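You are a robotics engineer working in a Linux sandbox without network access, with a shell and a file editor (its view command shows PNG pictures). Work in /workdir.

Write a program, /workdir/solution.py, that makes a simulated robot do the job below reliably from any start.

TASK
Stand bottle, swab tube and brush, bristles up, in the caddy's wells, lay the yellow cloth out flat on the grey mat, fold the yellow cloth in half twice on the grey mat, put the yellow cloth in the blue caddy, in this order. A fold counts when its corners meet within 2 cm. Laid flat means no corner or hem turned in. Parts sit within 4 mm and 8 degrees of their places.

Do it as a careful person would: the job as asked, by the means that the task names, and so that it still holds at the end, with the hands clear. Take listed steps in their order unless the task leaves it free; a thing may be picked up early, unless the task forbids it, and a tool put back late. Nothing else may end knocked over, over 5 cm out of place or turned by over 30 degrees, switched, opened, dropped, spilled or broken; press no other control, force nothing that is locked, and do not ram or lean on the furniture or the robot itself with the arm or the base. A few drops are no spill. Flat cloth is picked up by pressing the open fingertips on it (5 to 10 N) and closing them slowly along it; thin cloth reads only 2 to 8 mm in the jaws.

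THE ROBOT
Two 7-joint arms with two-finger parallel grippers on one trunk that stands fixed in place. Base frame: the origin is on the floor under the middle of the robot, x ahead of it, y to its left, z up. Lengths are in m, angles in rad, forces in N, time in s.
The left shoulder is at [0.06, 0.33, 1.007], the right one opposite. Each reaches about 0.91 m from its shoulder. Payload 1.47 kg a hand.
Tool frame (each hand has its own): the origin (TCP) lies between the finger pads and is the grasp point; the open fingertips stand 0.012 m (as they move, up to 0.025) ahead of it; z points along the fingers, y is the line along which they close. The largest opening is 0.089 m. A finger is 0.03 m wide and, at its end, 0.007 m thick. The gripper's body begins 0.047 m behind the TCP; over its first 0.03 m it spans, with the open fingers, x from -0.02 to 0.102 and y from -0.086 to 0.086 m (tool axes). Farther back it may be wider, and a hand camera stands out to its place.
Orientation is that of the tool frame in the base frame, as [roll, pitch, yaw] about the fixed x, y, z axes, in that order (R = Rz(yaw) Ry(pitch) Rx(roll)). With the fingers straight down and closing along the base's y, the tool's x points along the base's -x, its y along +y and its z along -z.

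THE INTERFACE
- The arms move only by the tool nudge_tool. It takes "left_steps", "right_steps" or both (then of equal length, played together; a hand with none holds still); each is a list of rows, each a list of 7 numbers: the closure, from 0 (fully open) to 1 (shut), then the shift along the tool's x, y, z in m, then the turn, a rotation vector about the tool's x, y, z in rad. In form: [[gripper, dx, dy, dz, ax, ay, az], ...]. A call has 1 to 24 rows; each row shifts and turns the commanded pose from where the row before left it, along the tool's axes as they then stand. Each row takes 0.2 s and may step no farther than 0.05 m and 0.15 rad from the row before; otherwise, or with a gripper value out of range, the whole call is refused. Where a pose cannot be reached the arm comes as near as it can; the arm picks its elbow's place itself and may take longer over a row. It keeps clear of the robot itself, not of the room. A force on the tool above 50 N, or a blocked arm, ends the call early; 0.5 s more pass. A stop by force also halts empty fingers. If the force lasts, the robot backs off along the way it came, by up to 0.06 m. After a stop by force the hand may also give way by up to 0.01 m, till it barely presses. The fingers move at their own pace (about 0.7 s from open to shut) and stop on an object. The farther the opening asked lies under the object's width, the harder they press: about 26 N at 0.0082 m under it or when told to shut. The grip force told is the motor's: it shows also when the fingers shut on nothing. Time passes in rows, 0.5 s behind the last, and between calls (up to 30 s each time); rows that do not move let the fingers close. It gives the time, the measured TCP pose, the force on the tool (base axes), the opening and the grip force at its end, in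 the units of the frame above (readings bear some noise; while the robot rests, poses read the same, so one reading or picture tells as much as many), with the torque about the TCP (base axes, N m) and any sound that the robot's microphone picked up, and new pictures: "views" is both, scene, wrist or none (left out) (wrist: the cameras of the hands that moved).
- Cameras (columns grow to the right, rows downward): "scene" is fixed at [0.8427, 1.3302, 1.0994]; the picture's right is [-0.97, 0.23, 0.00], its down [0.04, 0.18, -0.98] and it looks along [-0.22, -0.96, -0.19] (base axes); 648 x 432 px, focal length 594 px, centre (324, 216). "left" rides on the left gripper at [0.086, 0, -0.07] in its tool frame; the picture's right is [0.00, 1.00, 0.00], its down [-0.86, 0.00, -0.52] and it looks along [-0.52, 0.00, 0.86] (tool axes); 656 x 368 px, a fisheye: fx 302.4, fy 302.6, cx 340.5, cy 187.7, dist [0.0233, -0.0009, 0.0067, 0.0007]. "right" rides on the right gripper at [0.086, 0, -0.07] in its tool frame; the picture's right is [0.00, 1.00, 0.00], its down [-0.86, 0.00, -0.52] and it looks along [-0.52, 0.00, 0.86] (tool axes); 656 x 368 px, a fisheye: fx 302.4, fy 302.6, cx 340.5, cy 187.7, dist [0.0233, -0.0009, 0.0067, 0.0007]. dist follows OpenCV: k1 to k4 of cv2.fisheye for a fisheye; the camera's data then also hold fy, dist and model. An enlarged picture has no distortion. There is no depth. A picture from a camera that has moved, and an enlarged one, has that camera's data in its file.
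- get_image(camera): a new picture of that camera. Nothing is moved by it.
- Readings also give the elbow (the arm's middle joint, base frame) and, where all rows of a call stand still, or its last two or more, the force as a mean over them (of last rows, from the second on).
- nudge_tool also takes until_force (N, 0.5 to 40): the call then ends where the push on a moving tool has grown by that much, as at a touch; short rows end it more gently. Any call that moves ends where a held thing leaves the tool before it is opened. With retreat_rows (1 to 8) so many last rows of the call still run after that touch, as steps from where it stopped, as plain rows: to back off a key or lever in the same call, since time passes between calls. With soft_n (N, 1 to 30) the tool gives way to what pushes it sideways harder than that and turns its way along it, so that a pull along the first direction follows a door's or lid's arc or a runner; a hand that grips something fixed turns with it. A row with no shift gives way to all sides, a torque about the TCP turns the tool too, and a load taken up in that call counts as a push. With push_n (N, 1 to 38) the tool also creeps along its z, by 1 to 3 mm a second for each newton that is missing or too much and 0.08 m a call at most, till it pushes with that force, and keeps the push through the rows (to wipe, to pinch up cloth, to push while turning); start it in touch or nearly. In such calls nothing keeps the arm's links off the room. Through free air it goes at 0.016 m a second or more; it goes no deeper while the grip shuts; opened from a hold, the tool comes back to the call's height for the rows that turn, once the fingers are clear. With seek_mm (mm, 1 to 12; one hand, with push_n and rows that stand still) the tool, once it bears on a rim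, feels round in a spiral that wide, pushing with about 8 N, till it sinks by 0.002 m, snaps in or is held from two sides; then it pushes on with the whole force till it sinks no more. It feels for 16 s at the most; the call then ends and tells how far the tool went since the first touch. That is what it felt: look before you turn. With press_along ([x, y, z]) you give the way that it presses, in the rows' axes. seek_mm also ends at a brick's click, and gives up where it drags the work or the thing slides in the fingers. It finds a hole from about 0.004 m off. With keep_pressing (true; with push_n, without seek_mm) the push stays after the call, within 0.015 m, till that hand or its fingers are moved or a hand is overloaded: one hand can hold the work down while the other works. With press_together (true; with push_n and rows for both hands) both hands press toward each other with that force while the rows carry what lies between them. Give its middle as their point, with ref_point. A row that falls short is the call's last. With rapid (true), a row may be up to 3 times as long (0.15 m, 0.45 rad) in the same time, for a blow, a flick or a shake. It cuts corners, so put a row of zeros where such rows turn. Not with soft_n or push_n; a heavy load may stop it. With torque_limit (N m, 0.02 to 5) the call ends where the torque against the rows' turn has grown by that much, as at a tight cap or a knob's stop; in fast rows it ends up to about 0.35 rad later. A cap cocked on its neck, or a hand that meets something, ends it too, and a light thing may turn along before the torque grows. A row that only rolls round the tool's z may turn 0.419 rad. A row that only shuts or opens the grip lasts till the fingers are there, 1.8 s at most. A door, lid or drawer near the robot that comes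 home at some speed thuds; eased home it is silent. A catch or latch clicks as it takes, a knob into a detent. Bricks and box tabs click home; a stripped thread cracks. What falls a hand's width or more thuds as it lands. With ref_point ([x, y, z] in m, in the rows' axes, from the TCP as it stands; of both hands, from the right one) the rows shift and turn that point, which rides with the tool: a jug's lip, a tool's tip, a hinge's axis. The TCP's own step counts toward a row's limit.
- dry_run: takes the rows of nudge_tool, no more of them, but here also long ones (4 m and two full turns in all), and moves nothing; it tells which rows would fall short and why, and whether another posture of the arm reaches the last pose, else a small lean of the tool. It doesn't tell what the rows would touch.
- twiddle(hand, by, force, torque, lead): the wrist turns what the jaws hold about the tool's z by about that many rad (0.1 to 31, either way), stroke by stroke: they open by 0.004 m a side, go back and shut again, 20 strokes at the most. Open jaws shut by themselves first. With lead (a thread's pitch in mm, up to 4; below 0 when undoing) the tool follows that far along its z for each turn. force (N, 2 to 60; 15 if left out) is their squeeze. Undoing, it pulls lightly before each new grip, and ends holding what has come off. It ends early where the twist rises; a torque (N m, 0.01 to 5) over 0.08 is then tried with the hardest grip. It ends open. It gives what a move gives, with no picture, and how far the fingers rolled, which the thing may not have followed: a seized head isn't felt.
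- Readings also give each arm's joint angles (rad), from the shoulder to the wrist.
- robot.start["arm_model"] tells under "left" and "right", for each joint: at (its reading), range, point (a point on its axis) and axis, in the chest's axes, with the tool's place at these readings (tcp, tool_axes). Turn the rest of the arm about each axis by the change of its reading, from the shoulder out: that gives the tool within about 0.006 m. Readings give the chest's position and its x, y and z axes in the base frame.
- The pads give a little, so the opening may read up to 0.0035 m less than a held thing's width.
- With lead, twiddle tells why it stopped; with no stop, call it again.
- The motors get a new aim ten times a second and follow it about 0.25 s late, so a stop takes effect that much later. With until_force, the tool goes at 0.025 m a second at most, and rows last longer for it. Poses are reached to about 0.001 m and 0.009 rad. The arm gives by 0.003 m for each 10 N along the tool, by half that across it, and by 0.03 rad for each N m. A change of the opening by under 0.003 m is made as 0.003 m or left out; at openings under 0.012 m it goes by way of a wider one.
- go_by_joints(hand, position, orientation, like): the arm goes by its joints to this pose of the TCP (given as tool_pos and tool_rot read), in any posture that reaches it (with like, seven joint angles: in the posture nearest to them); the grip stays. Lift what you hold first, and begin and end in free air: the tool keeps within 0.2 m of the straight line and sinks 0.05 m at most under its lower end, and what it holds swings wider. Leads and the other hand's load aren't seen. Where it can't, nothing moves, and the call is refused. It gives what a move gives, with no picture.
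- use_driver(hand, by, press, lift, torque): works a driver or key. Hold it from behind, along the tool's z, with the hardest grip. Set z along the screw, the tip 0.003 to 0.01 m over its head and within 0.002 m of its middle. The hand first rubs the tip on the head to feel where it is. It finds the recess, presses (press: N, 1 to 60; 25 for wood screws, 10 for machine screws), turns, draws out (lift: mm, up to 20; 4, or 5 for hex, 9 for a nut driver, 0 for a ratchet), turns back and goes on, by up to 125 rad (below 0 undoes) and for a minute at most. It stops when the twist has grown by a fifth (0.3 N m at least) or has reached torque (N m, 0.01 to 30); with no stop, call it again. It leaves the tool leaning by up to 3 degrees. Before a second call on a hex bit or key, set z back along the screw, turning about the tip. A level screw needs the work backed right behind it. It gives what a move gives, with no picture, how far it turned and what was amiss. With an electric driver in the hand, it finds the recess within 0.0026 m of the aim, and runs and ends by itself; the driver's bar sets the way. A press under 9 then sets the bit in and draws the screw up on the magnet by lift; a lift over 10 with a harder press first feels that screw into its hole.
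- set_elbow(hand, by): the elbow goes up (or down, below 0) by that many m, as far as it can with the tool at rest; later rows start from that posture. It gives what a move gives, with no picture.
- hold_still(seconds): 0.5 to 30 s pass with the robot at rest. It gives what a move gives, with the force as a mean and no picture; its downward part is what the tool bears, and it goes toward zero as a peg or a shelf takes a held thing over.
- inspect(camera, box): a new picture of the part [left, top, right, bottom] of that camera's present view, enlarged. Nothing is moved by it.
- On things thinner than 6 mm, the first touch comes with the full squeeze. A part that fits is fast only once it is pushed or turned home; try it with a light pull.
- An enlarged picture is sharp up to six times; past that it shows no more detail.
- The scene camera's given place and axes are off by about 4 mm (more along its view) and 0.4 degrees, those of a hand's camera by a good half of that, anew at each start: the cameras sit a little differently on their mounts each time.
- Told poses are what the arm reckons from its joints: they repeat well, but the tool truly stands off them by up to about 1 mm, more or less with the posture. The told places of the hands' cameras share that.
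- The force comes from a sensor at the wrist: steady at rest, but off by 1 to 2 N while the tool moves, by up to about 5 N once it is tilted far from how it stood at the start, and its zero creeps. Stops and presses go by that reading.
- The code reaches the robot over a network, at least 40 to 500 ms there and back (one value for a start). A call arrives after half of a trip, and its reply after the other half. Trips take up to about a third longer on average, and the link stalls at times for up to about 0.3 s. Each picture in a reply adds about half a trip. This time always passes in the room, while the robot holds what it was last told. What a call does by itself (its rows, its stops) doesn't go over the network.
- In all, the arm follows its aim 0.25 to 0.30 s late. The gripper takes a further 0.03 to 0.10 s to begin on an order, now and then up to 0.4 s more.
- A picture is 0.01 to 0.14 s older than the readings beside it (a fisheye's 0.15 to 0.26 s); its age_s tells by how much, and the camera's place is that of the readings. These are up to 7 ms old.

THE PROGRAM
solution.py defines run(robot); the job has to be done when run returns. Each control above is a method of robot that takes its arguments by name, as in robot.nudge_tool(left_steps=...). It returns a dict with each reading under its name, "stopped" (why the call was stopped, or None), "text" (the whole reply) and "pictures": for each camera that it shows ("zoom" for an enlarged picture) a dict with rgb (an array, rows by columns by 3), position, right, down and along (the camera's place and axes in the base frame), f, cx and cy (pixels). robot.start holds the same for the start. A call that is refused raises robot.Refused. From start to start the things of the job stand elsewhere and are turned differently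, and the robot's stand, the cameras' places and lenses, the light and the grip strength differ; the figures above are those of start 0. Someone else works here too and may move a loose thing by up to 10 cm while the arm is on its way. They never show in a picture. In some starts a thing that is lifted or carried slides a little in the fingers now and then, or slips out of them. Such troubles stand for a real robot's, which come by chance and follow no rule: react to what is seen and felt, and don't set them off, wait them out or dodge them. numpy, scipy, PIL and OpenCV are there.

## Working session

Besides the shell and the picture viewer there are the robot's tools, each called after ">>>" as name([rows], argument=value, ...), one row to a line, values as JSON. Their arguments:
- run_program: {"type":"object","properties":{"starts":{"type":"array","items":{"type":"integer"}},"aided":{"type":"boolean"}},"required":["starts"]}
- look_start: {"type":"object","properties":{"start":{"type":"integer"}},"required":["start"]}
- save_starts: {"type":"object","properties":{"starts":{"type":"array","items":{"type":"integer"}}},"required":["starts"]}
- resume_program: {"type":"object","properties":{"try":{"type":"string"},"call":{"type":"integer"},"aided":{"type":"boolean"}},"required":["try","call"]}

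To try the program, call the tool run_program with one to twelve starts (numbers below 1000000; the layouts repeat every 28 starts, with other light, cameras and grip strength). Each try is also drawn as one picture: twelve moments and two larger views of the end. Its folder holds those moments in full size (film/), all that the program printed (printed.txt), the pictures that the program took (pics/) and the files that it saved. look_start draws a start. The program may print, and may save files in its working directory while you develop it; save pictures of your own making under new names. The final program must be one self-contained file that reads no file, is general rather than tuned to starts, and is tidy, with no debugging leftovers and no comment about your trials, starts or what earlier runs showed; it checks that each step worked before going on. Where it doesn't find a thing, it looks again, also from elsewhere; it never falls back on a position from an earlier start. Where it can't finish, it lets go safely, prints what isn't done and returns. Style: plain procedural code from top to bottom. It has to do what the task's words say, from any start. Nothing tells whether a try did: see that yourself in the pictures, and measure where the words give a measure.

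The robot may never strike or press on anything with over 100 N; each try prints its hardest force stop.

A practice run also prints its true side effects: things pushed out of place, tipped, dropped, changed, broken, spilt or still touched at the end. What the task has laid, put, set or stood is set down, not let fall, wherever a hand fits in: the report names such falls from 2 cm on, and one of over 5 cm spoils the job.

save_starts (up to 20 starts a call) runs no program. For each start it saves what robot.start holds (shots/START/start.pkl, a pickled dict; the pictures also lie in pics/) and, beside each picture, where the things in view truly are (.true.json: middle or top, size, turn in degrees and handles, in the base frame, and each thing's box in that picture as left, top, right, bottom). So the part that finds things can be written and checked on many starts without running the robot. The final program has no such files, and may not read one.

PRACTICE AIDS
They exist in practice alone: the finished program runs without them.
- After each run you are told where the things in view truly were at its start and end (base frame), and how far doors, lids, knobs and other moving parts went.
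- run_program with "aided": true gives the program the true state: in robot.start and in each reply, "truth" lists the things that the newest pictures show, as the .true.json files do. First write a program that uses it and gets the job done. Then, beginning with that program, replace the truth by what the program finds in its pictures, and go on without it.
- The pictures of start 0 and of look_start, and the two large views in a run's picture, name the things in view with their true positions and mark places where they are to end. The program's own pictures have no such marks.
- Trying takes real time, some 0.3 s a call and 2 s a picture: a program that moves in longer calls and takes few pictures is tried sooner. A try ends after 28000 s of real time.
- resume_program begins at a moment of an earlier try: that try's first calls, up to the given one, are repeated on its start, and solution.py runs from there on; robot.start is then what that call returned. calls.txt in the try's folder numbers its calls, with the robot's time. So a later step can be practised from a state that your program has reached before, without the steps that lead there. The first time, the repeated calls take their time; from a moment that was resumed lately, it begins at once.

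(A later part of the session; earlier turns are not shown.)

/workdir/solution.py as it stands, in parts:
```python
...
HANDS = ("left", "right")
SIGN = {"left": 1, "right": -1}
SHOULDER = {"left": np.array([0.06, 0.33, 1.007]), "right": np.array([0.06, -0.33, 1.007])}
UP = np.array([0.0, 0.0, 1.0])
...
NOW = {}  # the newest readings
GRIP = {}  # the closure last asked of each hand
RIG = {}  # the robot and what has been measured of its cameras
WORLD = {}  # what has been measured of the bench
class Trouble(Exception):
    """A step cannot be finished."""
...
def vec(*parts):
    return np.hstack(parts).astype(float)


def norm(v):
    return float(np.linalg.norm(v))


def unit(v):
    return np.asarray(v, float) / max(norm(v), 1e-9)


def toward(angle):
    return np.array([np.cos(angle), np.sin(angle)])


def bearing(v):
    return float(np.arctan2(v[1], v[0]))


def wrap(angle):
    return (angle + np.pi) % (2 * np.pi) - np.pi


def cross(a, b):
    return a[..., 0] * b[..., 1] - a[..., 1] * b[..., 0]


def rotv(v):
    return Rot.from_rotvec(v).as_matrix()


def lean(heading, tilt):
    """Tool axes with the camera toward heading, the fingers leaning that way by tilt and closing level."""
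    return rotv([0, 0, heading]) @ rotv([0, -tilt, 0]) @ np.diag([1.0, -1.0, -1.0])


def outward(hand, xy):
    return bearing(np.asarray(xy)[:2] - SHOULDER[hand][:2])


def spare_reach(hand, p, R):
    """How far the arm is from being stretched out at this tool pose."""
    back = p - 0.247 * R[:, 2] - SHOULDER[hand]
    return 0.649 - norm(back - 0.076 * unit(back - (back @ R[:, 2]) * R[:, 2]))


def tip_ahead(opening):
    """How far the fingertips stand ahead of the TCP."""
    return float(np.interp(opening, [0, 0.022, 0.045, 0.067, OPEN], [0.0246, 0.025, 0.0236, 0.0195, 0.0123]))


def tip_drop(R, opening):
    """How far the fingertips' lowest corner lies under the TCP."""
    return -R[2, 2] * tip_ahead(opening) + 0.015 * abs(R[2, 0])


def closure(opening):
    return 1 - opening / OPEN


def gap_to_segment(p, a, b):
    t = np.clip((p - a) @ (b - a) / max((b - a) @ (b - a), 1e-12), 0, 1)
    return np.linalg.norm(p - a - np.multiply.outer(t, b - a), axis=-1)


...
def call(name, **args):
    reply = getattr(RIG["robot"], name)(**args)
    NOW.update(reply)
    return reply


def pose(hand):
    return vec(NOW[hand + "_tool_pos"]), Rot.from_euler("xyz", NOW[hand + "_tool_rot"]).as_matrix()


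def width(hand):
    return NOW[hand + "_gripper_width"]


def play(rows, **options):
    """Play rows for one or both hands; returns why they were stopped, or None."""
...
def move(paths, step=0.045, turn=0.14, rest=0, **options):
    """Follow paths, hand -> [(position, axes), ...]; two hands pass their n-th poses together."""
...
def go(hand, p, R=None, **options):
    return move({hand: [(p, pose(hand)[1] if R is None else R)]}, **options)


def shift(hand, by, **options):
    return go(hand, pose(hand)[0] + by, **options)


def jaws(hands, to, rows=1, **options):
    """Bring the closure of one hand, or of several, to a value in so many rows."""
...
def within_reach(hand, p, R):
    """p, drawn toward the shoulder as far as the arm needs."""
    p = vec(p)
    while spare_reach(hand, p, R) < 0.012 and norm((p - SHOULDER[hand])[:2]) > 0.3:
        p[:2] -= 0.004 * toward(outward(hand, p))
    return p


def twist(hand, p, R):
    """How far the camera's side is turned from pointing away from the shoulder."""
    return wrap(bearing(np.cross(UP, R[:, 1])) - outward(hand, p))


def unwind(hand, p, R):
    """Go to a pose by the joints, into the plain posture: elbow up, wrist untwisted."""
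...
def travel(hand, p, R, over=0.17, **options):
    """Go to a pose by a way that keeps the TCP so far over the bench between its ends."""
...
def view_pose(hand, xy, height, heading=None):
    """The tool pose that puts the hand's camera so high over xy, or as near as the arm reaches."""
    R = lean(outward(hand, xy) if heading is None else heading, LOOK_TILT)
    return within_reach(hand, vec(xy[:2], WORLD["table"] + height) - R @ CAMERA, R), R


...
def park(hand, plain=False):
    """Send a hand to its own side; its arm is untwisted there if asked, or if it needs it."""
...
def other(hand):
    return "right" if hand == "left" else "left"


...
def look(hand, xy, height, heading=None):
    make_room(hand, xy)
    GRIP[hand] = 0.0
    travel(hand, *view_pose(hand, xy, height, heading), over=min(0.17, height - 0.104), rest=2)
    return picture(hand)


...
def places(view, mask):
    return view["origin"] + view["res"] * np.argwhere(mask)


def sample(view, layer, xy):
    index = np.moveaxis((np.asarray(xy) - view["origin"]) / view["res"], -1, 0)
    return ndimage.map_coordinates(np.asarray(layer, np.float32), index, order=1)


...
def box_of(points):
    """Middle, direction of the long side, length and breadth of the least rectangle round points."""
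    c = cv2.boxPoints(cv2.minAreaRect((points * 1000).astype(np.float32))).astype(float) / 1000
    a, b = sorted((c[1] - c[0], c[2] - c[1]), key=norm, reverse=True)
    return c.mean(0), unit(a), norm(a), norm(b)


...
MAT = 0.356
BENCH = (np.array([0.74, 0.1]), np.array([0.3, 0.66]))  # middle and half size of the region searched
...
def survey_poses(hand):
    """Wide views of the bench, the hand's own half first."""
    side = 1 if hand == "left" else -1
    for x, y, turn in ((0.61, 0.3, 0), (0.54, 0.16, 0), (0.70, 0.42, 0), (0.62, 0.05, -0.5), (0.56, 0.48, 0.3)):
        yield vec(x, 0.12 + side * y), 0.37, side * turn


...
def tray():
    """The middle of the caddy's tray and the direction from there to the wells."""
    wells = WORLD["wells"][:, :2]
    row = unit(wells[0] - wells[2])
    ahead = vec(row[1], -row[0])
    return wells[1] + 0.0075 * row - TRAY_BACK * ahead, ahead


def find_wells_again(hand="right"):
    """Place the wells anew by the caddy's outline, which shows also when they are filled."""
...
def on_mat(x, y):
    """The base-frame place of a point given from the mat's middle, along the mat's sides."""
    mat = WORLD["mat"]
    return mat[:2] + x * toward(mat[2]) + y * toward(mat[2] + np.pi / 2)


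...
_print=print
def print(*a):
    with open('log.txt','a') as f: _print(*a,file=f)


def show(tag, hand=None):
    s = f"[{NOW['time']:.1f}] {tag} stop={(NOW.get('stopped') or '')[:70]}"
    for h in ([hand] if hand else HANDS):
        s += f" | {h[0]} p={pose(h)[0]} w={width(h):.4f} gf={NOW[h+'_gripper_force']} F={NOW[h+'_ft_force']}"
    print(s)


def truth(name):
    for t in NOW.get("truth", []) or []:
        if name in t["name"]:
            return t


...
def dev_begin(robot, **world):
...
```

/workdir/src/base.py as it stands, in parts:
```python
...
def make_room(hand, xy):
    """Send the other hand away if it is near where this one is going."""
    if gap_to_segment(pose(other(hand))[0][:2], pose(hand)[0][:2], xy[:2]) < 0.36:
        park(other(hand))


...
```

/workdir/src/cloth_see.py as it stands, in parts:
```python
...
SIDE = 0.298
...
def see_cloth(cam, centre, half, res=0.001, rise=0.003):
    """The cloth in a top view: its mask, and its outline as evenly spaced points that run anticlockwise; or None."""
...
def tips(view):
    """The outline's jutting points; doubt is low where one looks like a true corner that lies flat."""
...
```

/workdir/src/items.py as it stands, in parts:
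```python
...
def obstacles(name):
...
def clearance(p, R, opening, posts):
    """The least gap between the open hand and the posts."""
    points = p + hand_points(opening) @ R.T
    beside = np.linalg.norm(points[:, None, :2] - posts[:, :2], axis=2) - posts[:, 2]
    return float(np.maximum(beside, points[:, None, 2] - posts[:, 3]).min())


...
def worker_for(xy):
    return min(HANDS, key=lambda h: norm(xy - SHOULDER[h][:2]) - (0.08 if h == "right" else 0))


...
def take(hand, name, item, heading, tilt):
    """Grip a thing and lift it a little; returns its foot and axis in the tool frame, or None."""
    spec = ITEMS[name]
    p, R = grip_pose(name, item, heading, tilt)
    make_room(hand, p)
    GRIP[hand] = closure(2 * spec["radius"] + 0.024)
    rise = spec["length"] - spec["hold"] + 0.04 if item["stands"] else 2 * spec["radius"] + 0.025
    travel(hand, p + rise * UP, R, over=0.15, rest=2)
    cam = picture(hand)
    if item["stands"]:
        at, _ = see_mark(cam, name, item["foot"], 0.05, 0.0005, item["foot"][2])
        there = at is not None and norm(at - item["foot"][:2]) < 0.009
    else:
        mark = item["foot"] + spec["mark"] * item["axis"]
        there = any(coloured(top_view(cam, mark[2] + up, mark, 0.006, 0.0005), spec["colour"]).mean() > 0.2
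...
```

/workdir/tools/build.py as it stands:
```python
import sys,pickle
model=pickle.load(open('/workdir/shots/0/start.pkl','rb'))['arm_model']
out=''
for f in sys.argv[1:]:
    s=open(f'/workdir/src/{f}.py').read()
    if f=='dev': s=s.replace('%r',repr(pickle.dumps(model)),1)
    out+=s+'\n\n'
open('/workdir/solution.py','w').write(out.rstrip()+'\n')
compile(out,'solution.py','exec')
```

View /workdir/out/t.jpg

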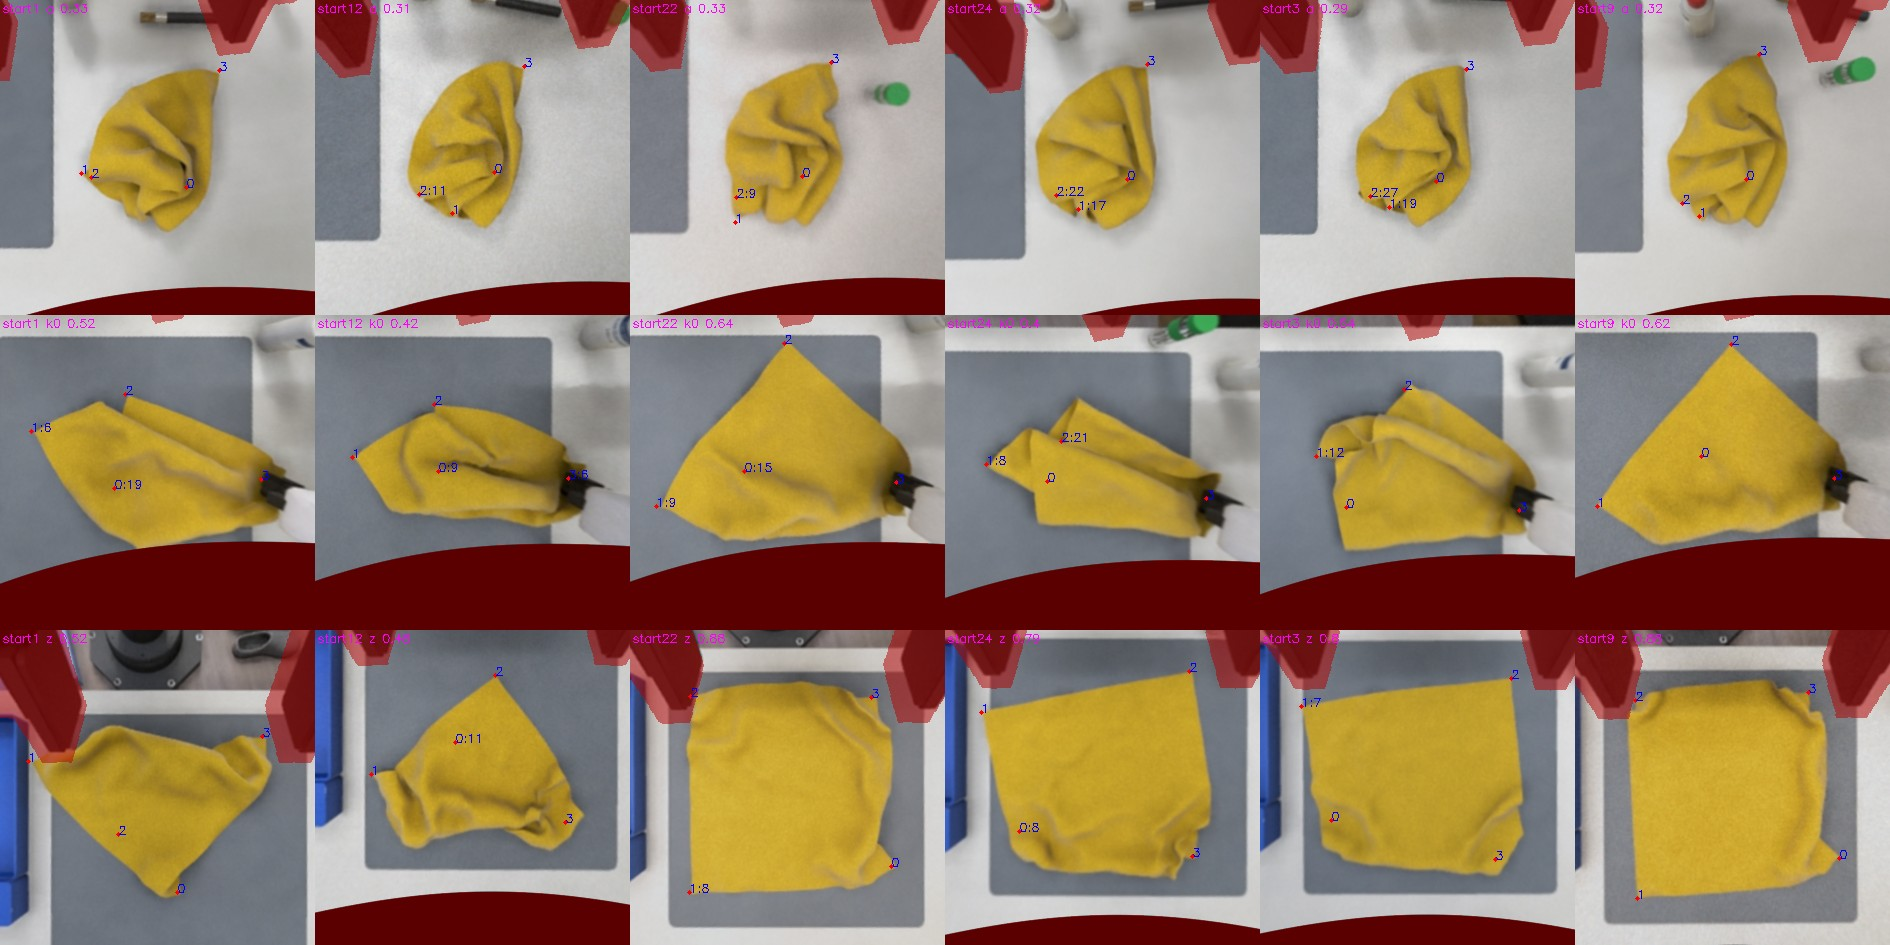

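```bash
cd /workdir; cp src/cloth_move.py src/old_cloth_move.py
cat >> src/cloth_see.py <<'EOF'


def find_cloth():
    """The whole cloth from high above, looking where it was last and then all over the bench."""
    xy = WORLD["cloth"]
    views = [(hand, *v) for pair in zip(*map(survey_poses, HANDS)) for hand, v in zip(HANDS, pair)]
    for wide in [None, None, *views]:
        view = see_cloth(look(*wide), *BENCH, 0.003) if wide else {"middle": xy}
        for _ in range(3):
            if view is None:
                break
            xy = view["middle"]
            view = see_cloth(look(worker_for(xy), xy - vec(0.115, 0), 0.45, 0.0), xy, 0.34)
            if view is not None and (view["free"].all() or norm(view["middle"] - xy) < 0.02):
                WORLD["cloth"] = view["middle"]
                view["tips"] = tips(view)
                return view
    raise Trouble("the yellow cloth was not found")


def fit_square(view):
    """Middle and turn of the cloth-sized square on whose sides most of the outline lies."""
    line, offsets, best = view["line"] - view["middle"], np.arange(-0.06, 0.06, 0.0015), (-np.inf, None)
    for turn in WORLD["mat"][2] + np.arange(-np.pi / 4, np.pi / 4, 0.012):
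        axes = toward(turn + vec(0, np.pi / 2)).T
        beyond = np.abs((line @ axes.T)[..., None] - offsets) - SIDE / 2
        score = (np.exp(-(beyond / 0.004) ** 2) - (beyond > 0.008)).sum(0)
        if score.max(1).sum() > best[0]:
            best = (score.max(1).sum(), vec(view["middle"] + offsets[score.argmax(1)] @ axes, turn))
    return best[1]


def corners_of(square):
    """The near right, far right, far left and near left corner of a cloth-sized square."""
    ways = toward(square[2] + np.pi / 4 * vec(-3, -1, 1, 3)).T
    return [{"at": square[:2] + SIDE / np.sqrt(2) * way, "inward": -way} for way in ways]


def tip_near(found, corner, within):
    """The tip that best passes for a corner which is expected about there, or None."""
    near = [t for t in found if norm(t["at"] - corner["at"]) < within and t["inward"] @ corner["inward"] > 0.6]
    return min(near, key=lambda t: norm(t["at"] - corner["at"]) + 0.003 * t["doubt"], default=None)


def margin_on_mat(points):
    axes = toward(WORLD["mat"][2] + vec(0, np.pi / 2))
    return MAT / 2 - np.abs((points - on_mat(0, 0)) @ axes).max()


def lies_flat(view, corners):
    """Whether the cloth is on the mat with four flat corners and four straight hems of full length."""
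    if None in corners:
        return False
    at = np.array([t["at"] for t in corners])
    sides = np.linalg.norm(at - np.roll(at, 1, 0), axis=1)
    dent = np.min([gap_to_segment(view["line"], at[k - 1], at[k]) for k in range(4)], 0).max()
    skew = abs(norm(at[0] - at[2]) - norm(at[1] - at[3]))
    print('   flat?', sides, f'dent {dent:.4f} skew {skew:.4f} margin {margin_on_mat(at):.4f}', [round(float(t["doubt"]), 1) for t in corners])  # DEV
    return (np.abs(sides - SIDE).max() < 0.01 and dent < 0.007 and skew < 0.016 and margin_on_mat(view["line"]) > 0.004
            and max(t["doubt"] for t in corners) < 4.5 and view["area"] > 0.955 * SIDE ** 2)


def folded_box(view):
    """The folded cloth as its middle, the directions ahead and to the left along its sides, and its size along these."""
    middle, way, length, breadth = box_of(view["line"])
    if abs(way[1]) < abs(way[0]):
        way, length, breadth = way[::-1] * [-1, 1], breadth, length
    left = way * np.sign(way[1])
    return middle, vec(left[1], -left[0]), left, vec(breadth, length)


def lies_folded(view, folds):
    """Whether the outline is that of the cloth folded in half so many times, no layer standing out."""
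    size = folded_box(view)[3]
    over = size - vec(SIDE / 2, SIDE / folds)
    print('   folded?', folds, over, round(view["area"] / size.prod(), 3))  # DEV
    return -0.02 < over.min() and over.max() < 0.02 and view["area"] > 0.85 * size.prod()
EOF
cat > src/cloth_move.py <<'EOF'
# ---------------------------------------------------------------- taking hold of the cloth

OFF = 0.005  # how far beyond the cloth's edge the outer finger comes down
DEPTH = 0.033  # how far inside that edge the inner finger does


def holds_cloth(hand):
    return GRIP[hand] == 1 and width(hand) > 0.0009


def fingertips(hand):
    p, R = pose(hand)
    return p + tip_ahead(width(hand)) * R[:, 2]


def heading_of(hand):
    return outward(hand, pose(hand)[0]) + twist(hand, *pose(hand))


def touch_pose(hand, xy, heading, opening):
    """The least leaning tool pose that has the fingertips on the bench about xy and the hand clear, or None."""
    for tilt in np.arange(0, 0.8, 0.05) * np.sign(np.cos(heading - outward(hand, xy))):
        R = lean(heading, tilt)
        touch = tip_ahead(opening) * R[:, 2] - np.clip(0.08 * tilt, -0.012, 0.012) * R[:, 0]
        p = vec(xy - touch[:2], WORLD["table"] + 0.002 + tip_drop(R, opening))
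        if spare_reach(hand, p + 0.05 * UP, R) > 0.008:
            free = abs(twist(hand, p, R)) < 2.7 and xy[0] > WORLD["edge"] + 0.02 and clearance(p, R, opening, obstacles(None)) > 0.004
            return (p, R) if free else None
    return None


def pinch_pose(hand, edge, side, depth=DEPTH):
    """The pose for pinching an edge or corner along its inward line, the camera on the given side of that line."""
    return touch_pose(hand, edge["at"] + (depth - OFF) / 2 * edge["inward"], bearing(edge["inward"]) + side * np.pi / 2, depth + OFF)


def glide(by, to, rows, **options):
    """Shift hands, hand -> vector, while their closure goes to a value."""
    steps = {h: [[g, *(by[h] @ pose(h)[1] / rows), 0, 0, 0] for g in np.linspace(GRIP[h], to, rows + 1)[1:]] for h in by}
    GRIP.update(dict.fromkeys(by, to))
    return play(steps, **options)


def touch_down(hand, p, R, force):
    """Come down on the bench at a pose from just above it; returns the options that keep the fingertips pressed there."""
    move({hand: [(vec(p[:2], pose(hand)[0][2]), R), (p + 0.02 * UP, R)]}, step=0.015)
    go(hand, p - 0.008 * UP, R, step=0.005, until_force=3)
    return {"push_n": force, "press_along": (-UP @ R).tolist()}


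def hover(hand, p, R):
    """Go over a pose with open fingers and look at the cloth from there."""
    GRIP[hand] = 0.0
    low = norm(pose(hand)[0] - p) < 0.08
    travel(hand, p + 0.05 * UP, R, over=0.05 if low else 0.17, rest=2)
    return see_cloth(picture(hand), p, 0.12, 0.0006)


def pinch(hand, edge, side, depths, roll=0.0):
    """Pinch up the cloth at an edge or corner, deeper at each try; returns the depth that held, or None."""
    for depth in depths:
        grip = pinch_pose(hand, edge, side, depth)
        view = grip and hover(hand, *grip)
        if view is None:
            return None
        if "doubt" in edge:
            tip = tip_near(tips(view), edge, 0.02)
            seen = view["line"][np.argmin(np.linalg.norm(view["line"] - edge["at"], axis=1))] if tip is None else tip["at"]
        else:
            line = edge["at"] + np.outer(np.arange(-0.03, 0.03, 0.0005), edge["inward"])
            inside = sample(view, view["mask"], line) > 0.5
            seen = edge["at"] if inside.all() else line[np.argmax(inside)]
        print('   hover', hand, edge["at"], seen - edge["at"], round(np.arccos(-grip[1][2, 2]), 2))  # DEV
        edge, moved = dict(edge, at=seen), norm(seen - edge["at"])
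        grip = pinch_pose(hand, edge, side, depth)
        if grip is None or moved > 0.02:
            return None
        p, R = grip
        rolled = rotv(roll * np.cross(vec(edge["inward"], 0), UP)) @ R
        GRIP[hand] = closure(depth + OFF)
        press = touch_down(hand, p + tip_ahead(0) * (R - rolled)[:, 2], rolled, 7)
        jaws(hand, GRIP[hand], rows=2, **press)
        # The inner finger stays where it is, so the rest of the cloth is not drawn along.
        glide({hand: vec(edge["inward"], 0) * (depth + OFF) / 2}, 1.0, int((depth + OFF) / 0.0045), **press)
        shift(hand, 0.008 * UP, rest=1)
        print('   pinched', hand, depth, width(hand))  # DEV
        if holds_cloth(hand):
            return depth
        release([hand])
    return None


def release(hands, aside=0.018):
    """Open the hands, each gliding outward so that its inner finger does not push the cloth, and lift them."""
    ways = {h: unit(pose(h)[1][:2, 1]) for h in hands}
    glide({h: vec(aside * way * np.sign(way @ (pose(h)[0][:2] - on_mat(0, 0))), 0) for h, way in ways.items()}, closure(0.036), 4)
    move({h: [(within_reach(h, pose(h)[0] + 0.06 * UP, pose(h)[1]), pose(h)[1])] for h in hands}, step=0.015)


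def tip_pose(xy, height, R):
    """The tool pose that has the lowest corner of the shut fingertips so high over the mat at xy."""
    return vec(xy - tip_ahead(0) * R[:2, 2], WORLD["table"] + 0.002 + height + tip_drop(R, 0)), R


def hold_pose(hand, xy, height, heading, tilt=0.0):
    """Likewise, for a tool that leans toward heading by tilt, and away from the shoulder as much as the arm needs."""
    axis = vec(toward(outward(hand, xy) - np.pi / 2), 0)
    for angle in np.arange(0, 1.3, 0.03):
        p, R = tip_pose(xy, height, rotv(angle * axis) @ lean(heading, tilt))
        if spare_reach(hand, p, R) > 0.02:
            break
    return within_reach(hand, p, R), R


def draw(steps, step=0.022, rest=0):
    """Move hands that hold the cloth through steps, each hand -> pose; False if one lost it or did not arrive."""
    hands = list(steps[0])
    move({h: [s[h] for s in steps] for h in hands}, step=step, turn=0.12, rest=rest)
    if not all(holds_cloth(h) and norm(pose(h)[0] - steps[-1][h][0]) < 0.015 for h in hands): show('DRAW FAILED'); print('   ', [(NOW[h + "_joint angles"], steps[-1][h][0]) for h in hands], NOW['text'][:400])  # DEV
    return all(holds_cloth(h) and norm(pose(h)[0] - steps[-1][h][0]) < 0.015 for h in hands)


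def put_down():
    """Let go of whatever the hands still hold, after lowering it on to the mat if it hangs."""
    shut, hands = [h for h in HANDS if GRIP[h] == 1], [h for h in HANDS if holds_cloth(h)]
    if any(fingertips(h)[2] > WORLD["table"] + 0.04 for h in hands):
        if len(hands) == 1:
            shut, GRIP[other(hands[0])] = hands, 0.0
            park(other(hands[0]))
        height = min(fingertips(h)[2] for h in hands) - WORLD["table"]
        spots = ((0.09 * (len(hands) - 1), max(height, 0.12), 0.5), (0.09, 0.015, 0))
        draw([{h: hold_pose(h, on_mat(-0.04, SIGN[h] * y), z, share * heading_of(h)) for h in hands} for y, z, share in spots])
        WORLD["cloth"] = on_mat(0, 0)
    if shut:
        release(shut)


# ---------------------------------------------------------------- laying the cloth out

def trail():
    """Hang the cloth from the left hand and draw it out over the mat, so that its hems run straight from the hand."""
    start, way, first = fingertips("left")[:2], toward(1.35), on_mat(-0.06, -0.175)
    spots = [(start + 0.3 * (on_mat(0, 0) - start), 0.28), (on_mat(-0.06, 0), 0.44), (first, 0.44)]
    spots += [(first + run * way, height) for run, height in ((0.02, 0.385), (0.14, 0.24), (0.27, 0.11), (0.41, 0.02), (0.395, 0.01))]
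    heading = bearing(way) - np.pi / 2
    headings = [(heading_of("left") + heading) / 2] + [heading] * 7
    WORLD["cloth"] = on_mat(0, 0)
    return draw([{"left": hold_pose("left", xy, height, turn)} for (xy, height), turn in zip(spots, headings)], 0.025)


def lay_out(away):
    """Hang the cloth taut from both hands and lay it on the mat, the held hem ending on the near side or, with away, the far side."""
    ahead, turn = 1 if away else -1, WORLD["mat"][2]
    middle, across = (fingertips("left") + fingertips("right"))[:2] / 2, (fingertips("left") - fingertips("right"))[:2]
    span, askew = norm(across) - 0.002, wrap(bearing(across) - turn - np.pi / 2)
    headings = {h: turn - ahead * SIGN[h] * np.pi / 4 for h in HANDS}
    twists = {h: heading_of(h) - headings[h] for h in HANDS}

    def both(xy, height, apart, share=0.0):
        half = apart / 2 * toward(turn + np.pi / 2 + share * askew)
        poses = {h: hold_pose(h, xy + SIGN[h] * half, height, headings[h] + share * twists[h]) for h in HANDS}
        return poses if min(spare_reach(h, *poses[h]) for h in HANDS) > 0.018 else both(xy - vec(0.004, 0), height, apart, share)

    def pull():
        return (NOW["right_ft_force"][1] - NOW["left_ft_force"][1]) / 2

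    WORLD["cloth"], hang = on_mat(0, 0), on_mat(-0.04, -0.01)
    rise = [both(middle + t * (hang - middle), 0.04 + 0.31 * t, span - 0.012 * np.sqrt(t), 1 - t) for t in np.linspace(0.1, 1, 6)]
    if not draw(rise, rest=3):
        return
    slack, span = pull(), span - 0.012
    while pull() - slack < 1.2 and span < SIDE - 0.044:
        span += 0.006
        if not draw([both(hang, 0.35, span)], rest=3):
            return
        print(f'   span {span:.3f} pull {pull() - slack:.2f}')  # DEV
    span -= 0.004 if pull() - slack > 1.2 else 0.001
    side_view('hang', vec(hang, 0.95), 0.25)  # DEV
    end = ahead * (SIDE / 2 - 0.023) - 0.006
    way = ((0.29, 0.32, 0), (0.29, 0.275, 0), (0.245, 0.23, 0), (0.16, 0.145, 0), (0.07, 0.065, 0), (-0.004, 0.02, 0), (0, 0.004, 0.002))
    draw([both(on_mat(end - ahead * back, -0.004), height, span - loose) for back, height, loose in way], 0.02)


def easy_side(hand, edge, side):
    """The side for the camera at which a hand can pinch there, the given one if possible; or None."""
    return next((s for s in (side, -side) if pinch_pose(hand, edge, s)), None)


def spread_by_two(view):
    """Lay the cloth anew by two neighbouring corners that lie flat; False if there is no such pair."""
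    pairs = []
    for a in view["tips"]:
        for b in view["tips"]:
            across = a["at"] - b["at"]
            turns = [cross(unit(across), t["inward"]) for t in (a, b)]
            if (max(a["doubt"], b["doubt"]) < 4 and 0.2 < norm(across) < SIDE + 0.014 and unit(across)[1] > 0.55 and turns[0] * turns[1] > 0
                    and pinch_pose("left", a, 1) and pinch_pose("right", b, -1)):
                pairs.append((a["doubt"] + b["doubt"] - 30 * norm(across) + (turns[0] > 0), a, b, turns[0] > 0))
    if pairs:
        _, a, b, away = min(pairs, key=lambda pair: pair[0])
        print('  pair', a["at"], b["at"], round(a["doubt"], 1), round(b["doubt"], 1), away)  # DEV
        if pinch("right", b, -1, (DEPTH, 0.04, 0.052)) and pinch("left", a, 1, (DEPTH, 0.04, 0.052)):
            lay_out(away)
    return bool(pairs)


def spread_by_one(view):
    """Trail the cloth by its likeliest corner, then lay it out by that and the next one; False if no corner can be taken."""
    found = [t for t in view["tips"] if easy_side("left", t, 1)]
    if not found:
        return False
    first = min(found, key=lambda t: t["doubt"] + 25 * max(norm(t["at"] - SHOULDER["left"][:2]), 0.62))
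    print('  first', first["at"], round(first["doubt"], 1))  # DEV
    park("right")
    if not pinch("left", first, easy_side("left", first, 1), (DEPTH + 0.003, 0.045, 0.055)):
        return True
    for _ in range(3):
        if not trail():
            break
        GRIP["right"] = 0.0
        travel("right", *view_pose("right", on_mat(-0.1, -0.06), 0.42, 0.1), rest=2)
        view, held = see_cloth(picture("right"), on_mat(0, 0), 0.3), fingertips("left")[:2]
        snap('k')  # DEV
        found = [t for t in (tips(view) if view else []) if 0.19 < norm(t["at"] - held) < 0.29 and easy_side("right", t, -1)]
        print('  kite', [(t["at"], round(norm(t["at"] - held), 3), round(float(t["doubt"]), 1)) for t in found])  # DEV
        if found:
            second = min(found, key=lambda t: t["doubt"] - 20 * norm(t["at"] - held))
            if pinch("right", second, easy_side("right", second, -1), (DEPTH + 0.003, 0.045, 0.055)):
                lay_out(cross(held - second["at"], second["inward"]) > 0)
                break
        park("right")
    return True


def shake_out(view):
    """Lift the cloth by its top layer and put it down on the mat, so that it falls open in a new way."""
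    depth = ndimage.distance_transform_edt(view["mask"])
    spots = places(view, depth > 0.6 * depth.max())[::40]
    for hand in HANDS:
        for xy in sorted(spots, key=lambda xy: norm(xy - spots.mean(0))):
            inward = toward(outward(hand, xy) - np.pi / 2)
            edge = {"at": xy - 0.02 * inward, "inward": inward}
            if pinch_pose(hand, edge, 1, 0.05):
                park(other(hand))
                if pinch(hand, edge, 1, (0.05, 0.06)) and draw([{hand: hold_pose(hand, fingertips(hand)[:2], 0.3, heading_of(hand))}]) and hand == "left":
                    trail()
                return
    raise Trouble("the yellow cloth is out of reach")


def smooth(square, corners):
    """Slide the corners with a fingertip to those of a square on the mat; False if they are too far from there."""
    mat = WORLD["mat"]
    turn = np.clip(square[2] - mat[2], -0.06, 0.06)
    room = (MAT - SIDE * (np.cos(turn) + abs(np.sin(turn)))) / 2 - 0.012
    middle = np.clip((square[:2] - mat[:2]) @ toward(mat[2] + vec(0, np.pi / 2)), -room, room)
    if None in corners:
        return False
    strokes = [(tip["at"] + 0.012 * tip["inward"], goal["at"] + 0.01 * goal["inward"], goal["inward"], hand)
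               for tip, goal, hand in zip(corners, corners_of(vec(on_mat(*middle), mat[2] + turn)), ("right", "right", "left", "left"))]
    print('  strokes', [np.round((b - a) * 1000) for a, b, *_ in strokes])  # DEV
    if max(norm(b - a) for a, b, *_ in strokes) > 0.06:
        return False
    strokes = [s for s in strokes if norm(s[1] - s[0]) > 0.006 and unit(s[1] - s[0]) @ s[2] < 0.3]
    for a, b, inward, hand in sorted(strokes, key=lambda s: (s[1] - s[0]) @ s[2])[:2]:
        grip = touch_pose(hand, max(a, b, key=lambda xy: norm(xy - SHOULDER[hand][:2])), bearing(inward) + SIGN[hand] * np.pi / 2, 0.003)
        if grip is None:
            return False
        p = grip[0] + vec(a - max(a, b, key=lambda xy: norm(xy - SHOULDER[hand][:2])), 0)
        GRIP[hand] = closure(0.003)
        travel(hand, p + 0.03 * UP, grip[1])
        shift(hand, vec(b - a, 0), step=0.006, **touch_down(hand, p, grip[1], 4))
        shift(hand, 0.04 * UP)
    return bool(strokes)


# ---------------------------------------------------------------- folding the cloth and putting it away

def sight_corner(hand, corner, within):
    """A corner that lies on the mat, as a hand that holds another part of the cloth sees it now; else as it was."""
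    view = see_cloth(picture(hand), corner["at"], 0.11, 0.0007)
    tip = view and tip_near([t for t in tips(view) if t["doubt"] < 7], corner, within)
    snap('s'); print('   sight', hand, corner["at"], tip and (tip["at"], round(float(tip["doubt"]), 1)))  # DEV
    return dict(corner, at=tip["at"]) if tip else corner


def fold_away(square, corners):
    """Fold the near hem on to the far one with both hands; False if the cloth was lost on the way."""
    turn, ideal, depth = WORLD["mat"][2], corners_of(square), {}
    for hand, k in (("right", 0), ("left", 3)):
        depth[hand] = pinch(hand, dict(corners[k], inward=ideal[k]["inward"]), -SIGN[hand], (DEPTH, DEPTH, 0.038))
        if depth[hand] is None:
            return False
    start = {h: fingertips(h)[:2] for h in HANDS}
    half = norm(start["left"] - start["right"]) / 2 - 0.002

    def both(xy, height, share):
        # The hands turn as the corners do; leaning keeps their cameras apart.
        tilt = min(0.35, 0.7 * share + 0.1) - 0.4 * max(share - 0.5, 0)
        return {h: hold_pose(h, xy[h], height, turn - SIGN[h] * (0.75 - share / 2) * np.pi, tilt) for h in HANDS}

    def abreast(x):
        return {h: on_mat(x, SIGN[h] * half) for h in HANDS}

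    # Drawing the cloth nearer first squares it up and brings its far hem within easy reach.
    midway = {h: (start[h] + abreast(-0.235)[h]) / 2 for h in HANDS}
    way = [both(midway, 0.025, 0), both(abreast(-0.235), 0.045, 0.05), both(abreast(-0.2), 0.09, 0.22), both(abreast(-0.15), 0.113, 0.4)]
    if not draw(way + [both(abreast(-0.1), 0.115, 0.55)], 0.02, rest=2):
        return False
    far = dict(zip(("right", "left"), corners_of(vec(on_mat(0.04 - SIDE / 2, 0), turn))[1:3]))
    for within, arc in ((0.06, ((0.08, 0.1, 0.7), (0.045, 0.075, 0.85))), (0.02, ((0.018, 0.045, 0.95), (0.0, 0.02, 1), (0.0, 0.007, 1)))):
        far = {h: sight_corner(h, far[h], within) for h in HANDS}
        left = unit(far["left"]["at"] - far["right"]["at"])
        ahead, middle = vec(left[1], -left[0]), (far["left"]["at"] + far["right"]["at"]) / 2
        middle = middle + left * (depth["right"] - depth["left"]) / np.sqrt(8)
        goal = {h: middle + SIGN[h] * half * left - (depth[h] / np.sqrt(2) - 0.003) * ahead for h in HANDS}
        if not draw([both({h: goal[h] - short * ahead for h in HANDS}, height, share) for short, height, share in arc], 0.02, rest=2):
            return False
    release(HANDS)
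    WORLD["cloth"] = middle - SIDE / 4 * ahead
    return True


def fold_across(view):
    """Fold the left end of the once folded cloth on to its right end; False if the cloth was lost on the way."""
    middle, ahead, left, size = folded_box(view)
    ends = [{"at": middle + size[0] / 2 * ahead + side * size[1] / 2 * left, "inward": unit(-ahead - side * left)} for side in (1, -1)]
    first, last = (tip_near(view["tips"], end, 0.02) or end for end in ends)
    park("right")
    depth = pinch("left", {"at": first["at"] - SIDE / 4 * ahead, "inward": -left}, 1, (DEPTH, DEPTH, 0.04))
    if depth is None:
        return False
    start = fingertips("left")[:2]
    for angles in (np.linspace(0.2, 2.2, 8), np.linspace(2.45, np.pi - 0.1, 3)):
        goal = last["at"] - SIDE / 4 * ahead + (depth + 0.012) * left
        arc = [(start + goal + (start - goal) * np.cos(t) * (1 - 0.08 * np.sin(t))) / 2 for t in angles]
        if not draw([{"left": hold_pose("left", xy, 0.013 + 0.105 * np.sin(t), bearing(ahead))} for xy, t in zip(arc, angles)], 0.02, rest=2):
            return False
        if angles[-1] < 3:
            last = sight_corner("left", last, 0.03)
    release(["left"])
    WORLD["cloth"] = middle - SIDE / 4 * left
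    return True


def lies_in_tray(view):
    middle, ahead = tray()
    return np.abs((view["line"] - middle) @ toward(bearing(ahead) + vec(0, np.pi / 2))).max() < 0.104


def stow(view):
    """Take the folded cloth by the middle of its open side and draw it over the caddy's wall into the tray."""
    middle, ahead, left, size = folded_box(view)
    edge = {"at": middle - size[1] / 2 * left, "inward": left}
    find_wells_again()
    park("left")
    if not pinch("right", edge, -1, (0.046, 0.05, 0.055), roll=0.15):
        return
    goal, ahead = tray()
    start, left = fingertips("right")[:2], ahead[::-1] * [-1, 1]
    way = [(start, 0.04), (start, 0.08)] if (start - goal) @ left > 0.1 else []
    way += [(goal - 0.005 * ahead + y * left, height) for y, height in ((0.15, 0.09), (0.08, 0.09), (0.02, 0.07), (-0.025, 0.035), (-0.04, 0.015))
            if y < max((start - goal) @ left, -0.03)]
    WORLD["cloth"] = goal + 0.05 * left
    if draw([{"right": hold_pose("right", xy, height, bearing(ahead), 0.1)} for xy, height in way], 0.02):
        release(["right"], 0.008)


def put_cloth_away():
    """Look at the cloth and take the next step that its state calls for, till it lies folded in the tray."""
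    WORLD.update(cloth=WORLD["heap"][:, :2].mean(0) if len(WORLD["heap"]) else on_mat(0, 0), heap=np.zeros((0, 4)))
    folds, strokes, stale = 0, 0, 0
    for _ in range(45):
        view = find_cloth()
        snap('o'); print(f'LOOK folds {folds} area {view["area"] / SIDE ** 2:.3f} t={NOW["time"]:.0f}')  # DEV
        square = fit_square(view)
        corners = [tip_near(view["tips"], corner, 0.07) for corner in corners_of(square)]
        if folds == 2 and lies_folded(view, 2):
            if lies_in_tray(view):
                return
            stow(view)
        elif folds == 1 and lies_folded(view, 1) and margin_on_mat(view["line"]) > 0:
            folds += fold_across(view)
        elif lies_flat(view, corners):
            folds, strokes, stale = int(fold_away(square, corners)), 0, 0
        elif view["area"] > 0.8 * SIDE ** 2 and strokes < 3 and smooth(square, corners):
            strokes += 1
        else:
            stuck = folds > 0 or stale >= 4 and view["area"] < 0.7 * SIDE ** 2
            if stuck or not (spread_by_two(view) or spread_by_one(view)):
                shake_out(view)
            folds, strokes, stale = 0, 0, 0 if stuck else stale + 1
        put_down()
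    raise Trouble("the yellow cloth did not come to lie folded in the caddy")
EOF
cat > src/cdev.py <<'EOF'
LAST={'n':0}
_picture=picture
def picture(hand):
    LAST['cam']=_picture(hand); return LAST['cam']

def cl(tag):
    t=truth('cloth')
    if t:
        c=np.array(t['own_corners'])
        d={f'{i}{j}':int(round(1000*norm(c[i]-c[j]))) for i in range(4) for j in range(i+1,4)}
        print('  @'+tag,'open',t.get('lies_open'),'top',t.get('top_z'),str(np.round(c*1000-[0,0,740]).astype(int).tolist()).replace(' ',''),{k:v for k,v in d.items() if v<70} or '')
    return t

def snap(tag):
    LAST['n']+=1; tag=f"{LAST['n']:02d}{tag}"
    t = cl(tag)
    _pk.dump((LAST['cam'], t, {h: pose(h) for h in HANDS}), open(f'snap_{tag}.pkl', 'wb'))

def side_view(tag, p, half=0.09):
    cam=RIG.setdefault('scene', None) or call('get_image',camera='scene')['pictures']['scene']; RIG['scene']=cam
    d=vec(p)-cam['position']; z=d@cam['along']; u=cam['cx']+cam['f']*(d@cam['right'])/z; v=cam['cy']+cam['f']*(d@cam['down'])/z; h=half*cam['f']/z
    im=call('inspect',camera='scene',box=[int(u-h),int(v-h*0.66),int(u+h),int(v+h*0.66)])['pictures']['zoom']['rgb']
    RIG['n']=RIG.get('n',0)+1
    im=cv2.resize(np.ascontiguousarray(im[...,::-1]),(480,320)); cv2.putText(im,tag,(3,14),0,0.5,(255,0,255),1)
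    cv2.imwrite(f"sv_{RIG['n']:02d}.png",im); cl(tag)

def cloth_only(mat_y):
    WORLD.update(edge=0.495,mat=vec(0.71,mat_y,0),done=[],things={},heap=np.array([[0.75,0.41,0,0]]),
                 wells=np.array([[0.783,-0.178,0.78],[0.783,-0.2475,0.78],[0.783,-0.308,0.78]])+[0,mat_y-0.08,0])
EOF
cat > src/c9.py <<'EOF'
def run(robot):
    dev_begin(robot); cloth_only(truth('mat')['top'][1])
    t0=_tm.time()
    for hand in HANDS:
        unwind(hand, *view_pose(hand, *next(survey_poses(hand))))
    find=find_cloth
    def limited():
        LAST['k']=LAST.get('k',0)+1
        if LAST['k']>11: raise Trouble('dev limit')
        return find()
    globals()['find_cloth']=limited
    try:
        put_cloth_away(); _print('DONE', LAST['k'])
    except Trouble as e:
        _print('TROUBLE',e)
    print('real',_tm.time()-t0)
EOF
python3 tools/build.py base bench items cloth_see cloth_move dev cdev c9 && python3 -m pyflakes solution.py 2>/dev/null | head
```

```text
(no output)
```

```bash
cd /workdir; python3 - <<'EOF'
import re
s=open('src/cloth_see.py').read()
s=s.replace('''look(worker_for(xy), xy - vec(0.115, 0), 0.45, 0.0)''','''look("left" if xy[1] > on_mat(0, 0.12)[1] else "right", xy - vec(0.115, 0), 0.45, 0.0)''')
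open('src/cloth_see.py','w').write(s)
s=open('src/cloth_move.py').read()
s=s.replace('''    GRIP[hand] = 0.0
    low = norm(pose''','''    if not holds_cloth(other(hand)):
        make_room(hand, p)
    GRIP[hand] = 0.0
    low = norm(pose''')
s=s.replace('''        GRIP[hand] = closure(0.003)
        travel(hand, p + 0.03''','''        make_room(hand, p)
        GRIP[hand] = closure(0.003)
        travel(hand, p + 0.03''')
open('src/cloth_move.py','w').write(s)
EOF
python3 tools/build.py base bench items cloth_see cloth_move dev cdev c9
```

```text
(no output)
```

>>> run_program(starts=[1,3,9,12,22,24], aided=true)

```text
start 1: the program ran to its end; ended at 421 s after 225 calls; force stops 0; side effects: none; picture: runs/042_start1/film.png
truly, at the start (base frame, m): flux cleaner bottle middle [0.534, 0.335, 0.79], turned 116.0 degrees; swab tube middle [0.517, 0.615, 0.784], turned 92.0 degrees; flux brush middle [0.568, 0.497, 0.747], turned 179.0 degrees; yellow cloth middle [0.766, 0.458, 0.759], its own corners [[0.808, 0.498, 0.741], [0.788, 0.351, 0.741], [0.794, 0.365, 0.743], [0.644, 0.544, 0.741]], 33% lying open; grey mat top [0.71, 0.13, 0.742], turned -90.0 degrees; blue caddy top [0.647, -0.19, 0.744], turned -90.0 degrees; blue caddy middle [0.675, -0.19, 0.76], turned -90.0 degrees
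truly, at the end (base frame, m): flux cleaner bottle middle [0.514, 0.34, 0.79], turned 100.0 degrees; swab tube middle [0.517, 0.615, 0.784], turned 92.0 degrees; flux brush middle [0.568, 0.497, 0.747], turned 179.0 degrees; yellow cloth middle [0.695, 0.129, 0.743], its own corners [[0.84, 0.28, 0.743], [0.835, -0.012, 0.743], [0.556, -0.018, 0.755], [0.548, 0.272, 0.746]], 100% lying open; grey mat top [0.71, 0.13, 0.742], turned -90.0 degrees; blue caddy top [0.647, -0.19, 0.744], turned -90.0 degrees; blue caddy middle [0.675, -0.19, 0.76], turned -90.0 degrees
TROUBLE dev limit

start 3: the program ran to its end; ended at 259 s after 126 calls; force stops 0; side effects: none; picture: runs/042_start3/film.png
truly, at the start (base frame, m): flux cleaner bottle middle [0.563, 0.304, 0.79], turned -87.0 degrees; swab tube middle [0.536, 0.381, 0.784], turned -85.0 degrees; flux brush middle [0.551, 0.483, 0.747], turned 177.0 degrees; yellow cloth middle [0.779, 0.399, 0.758], its own corners [[0.813, 0.425, 0.741], [0.849, 0.359, 0.76], [0.834, 0.333, 0.768], [0.655, 0.467, 0.741]], 29% lying open; grey mat top [0.71, 0.08, 0.742], turned -90.0 degrees; blue caddy top [0.647, -0.24, 0.744], turned -90.0 degrees; blue caddy middle [0.675, -0.24, 0.76], turned -90.0 degrees
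truly, at the end (base frame, m): flux cleaner bottle middle [0.563, 0.304, 0.79], turned -87.0 degrees; swab tube middle [0.536, 0.381, 0.784], turned -85.0 degrees; flux brush middle [0.551, 0.483, 0.747], turned 177.0 degrees; yellow cloth middle [0.645, -0.238, 0.75], its own corners [[0.697, -0.315, 0.774], [0.707, -0.299, 0.745], [0.711, -0.313, 0.745], [0.693, -0.31, 0.758]], 26% lying open; grey mat top [0.71, 0.08, 0.742], turned -90.0 degrees; blue caddy top [0.647, -0.24, 0.744], turned -90.0 degrees; blue caddy middle [0.675, -0.24, 0.76], turned -90.0 degrees
solution.py:1204: RuntimeWarning: invalid value encountered in arccos
  print('   hover', hand, edge["at"], seen - edge["at"], round(np.arccos(-grip[1][2, 2]), 2))  # DEV
DONE 7

start 9: the program ran to its end; ended at 403 s after 200 calls; force stops 0; side effects: none; picture: runs/042_start9/film.png
truly, at the start (base frame, m): flux cleaner bottle middle [0.569, 0.391, 0.79], turned -27.0 degrees; swab tube middle [0.647, 0.572, 0.784], turned 139.0 degrees; flux brush middle [0.547, 0.562, 0.747], turned 166.0 degrees; yellow cloth middle [0.757, 0.437, 0.757], its own corners [[0.787, 0.457, 0.741], [0.84, 0.391, 0.741], [0.821, 0.367, 0.744], [0.612, 0.475, 0.741]], 32% lying open; grey mat top [0.71, 0.13, 0.742], turned -90.0 degrees; blue caddy top [0.647, -0.19, 0.744], turned -90.0 degrees
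truly, at the end (base frame, m): flux cleaner bottle middle [0.569, 0.391, 0.79], turned -27.0 degrees; swab tube middle [0.647, 0.572, 0.784], turned 139.0 degrees; flux brush middle [0.547, 0.562, 0.747], turned 166.0 degrees; yellow cloth middle [0.646, -0.199, 0.75], its own corners [[0.693, -0.276, 0.754], [0.704, -0.268, 0.746], [0.709, -0.271, 0.748], [0.69, -0.276, 0.752]], 26% lying open; grey mat top [0.71, 0.13, 0.742], turned -90.0 degrees; blue caddy top [0.647, -0.19, 0.744], turned -90.0 degrees; blue caddy middle [0.675, -0.19, 0.76], turned -90.0 degrees
solution.py:1204: RuntimeWarning: invalid value encountered in arccos
  print('   hover', hand, edge["at"], seen - edge["at"], round(np.arccos(-grip[1][2, 2]), 2))  # DEV
DONE 10

start 12: the program ran to its end; ended at 263 s after 140 calls; force stops 0; side effects: none; picture: runs/042_start12/film.png
truly, at the start (base frame, m): flux cleaner bottle middle [0.53, 0.317, 0.79], turned 17.0 degrees; swab tube middle [0.594, 0.556, 0.784], turned 33.0 degrees; flux brush middle [0.556, 0.453, 0.747], turned 169.0 degrees; yellow cloth middle [0.773, 0.393, 0.757], its own corners [[0.794, 0.423, 0.741], [0.851, 0.365, 0.741], [0.825, 0.318, 0.752], [0.646, 0.465, 0.741]], 31% lying open; grey mat top [0.71, 0.08, 0.742], turned -90.0 degrees; blue caddy top [0.647, -0.24, 0.744], turned -90.0 degrees
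truly, at the end (base frame, m): flux cleaner bottle middle [0.53, 0.317, 0.79], turned 17.0 degrees; swab tube middle [0.594, 0.556, 0.784], turned 33.0 degrees; flux brush middle [0.556, 0.453, 0.747], turned 169.0 degrees; yellow cloth middle [0.641, -0.229, 0.749], its own corners [[0.707, -0.291, 0.745], [0.704, -0.286, 0.746], [0.702, -0.304, 0.751], [0.698, -0.297, 0.774]], 26% lying open; grey mat top [0.71, 0.08, 0.742], turned -90.0 degrees; blue caddy top [0.647, -0.24, 0.744], turned -90.0 degrees; blue caddy middle [0.675, -0.24, 0.76], turned -90.0 degrees
solution.py:1204: RuntimeWarning: invalid value encountered in arccos
  print('   hover', hand, edge["at"], seen - edge["at"], round(np.arccos(-grip[1][2, 2]), 2))  # DEV
DONE 8

start 22: the program ran to its end; ended at 522 s after 250 calls; force stops 0; side effects: none; picture: runs/042_start22/film.png
truly, at the start (base frame, m): flux cleaner bottle middle [0.509, 0.312, 0.79], turned 45.0 degrees; swab tube middle [0.691, 0.524, 0.784], turned 52.0 degrees; flux brush middle [0.538, 0.463, 0.747], turned 176.0 degrees; yellow cloth middle [0.779, 0.403, 0.757], its own corners [[0.805, 0.424, 0.741], [0.87, 0.33, 0.741], [0.835, 0.332, 0.75], [0.646, 0.465, 0.741]], 33% lying open; grey mat top [0.71, 0.08, 0.742], turned -90.0 degrees; blue caddy top [0.647, -0.24, 0.744], turned -90.0 degrees
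truly, at the end (base frame, m): flux cleaner bottle middle [0.509, 0.312, 0.79], turned 45.0 degrees; swab tube middle [0.691, 0.524, 0.784], turned 52.0 degrees; flux brush middle [0.538, 0.463, 0.747], turned 176.0 degrees; yellow cloth middle [0.707, 0.063, 0.744], its own corners [[0.849, -0.073, 0.743], [0.582, -0.068, 0.743], [0.56, 0.2, 0.755], [0.842, 0.2, 0.743]], 96% lying open; grey mat top [0.71, 0.08, 0.742], turned -90.0 degrees; blue caddy top [0.647, -0.24, 0.744], turned -90.0 degrees; blue caddy middle [0.675, -0.24, 0.76], turned -90.0 degrees
TROUBLE dev limit

start 24: the program ran to its end; ended at 577 s after 318 calls; force stops 0; side effects: none; picture: runs/042_start24/film.png
truly, at the start (base frame, m): flux cleaner bottle middle [0.565, 0.314, 0.79], turned -106.0 degrees; swab tube middle [0.511, 0.212, 0.784], turned -12.0 degrees; flux brush middle [0.533, 0.47, 0.747], turned -174.0 degrees; yellow cloth middle [0.753, 0.368, 0.757], its own corners [[0.784, 0.403, 0.742], [0.826, 0.334, 0.758], [0.806, 0.304, 0.763], [0.622, 0.431, 0.741]], 32% lying open; grey mat top [0.71, 0.08, 0.742], turned -90.0 degrees; blue caddy top [0.647, -0.24, 0.744], turned -90.0 degrees
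truly, at the end (base frame, m): flux cleaner bottle middle [0.565, 0.314, 0.79], turned -106.0 degrees; swab tube middle [0.557, 0.145, 0.755], turned 45.0 degrees; flux brush middle [0.533, 0.47, 0.747], turned -174.0 degrees; yellow cloth middle [0.711, 0.08, 0.745], its own corners [[0.854, 0.232, 0.743], [0.853, -0.052, 0.752], [0.568, -0.069, 0.743], [0.559, 0.213, 0.743]], 99% lying open; grey mat top [0.71, 0.08, 0.742], turned -90.0 degrees; blue caddy top [0.647, -0.24, 0.744], turned -90.0 degrees; blue caddy middle [0.675, -0.24, 0.76], turned -90.0 degrees
TROUBLE dev limit
```

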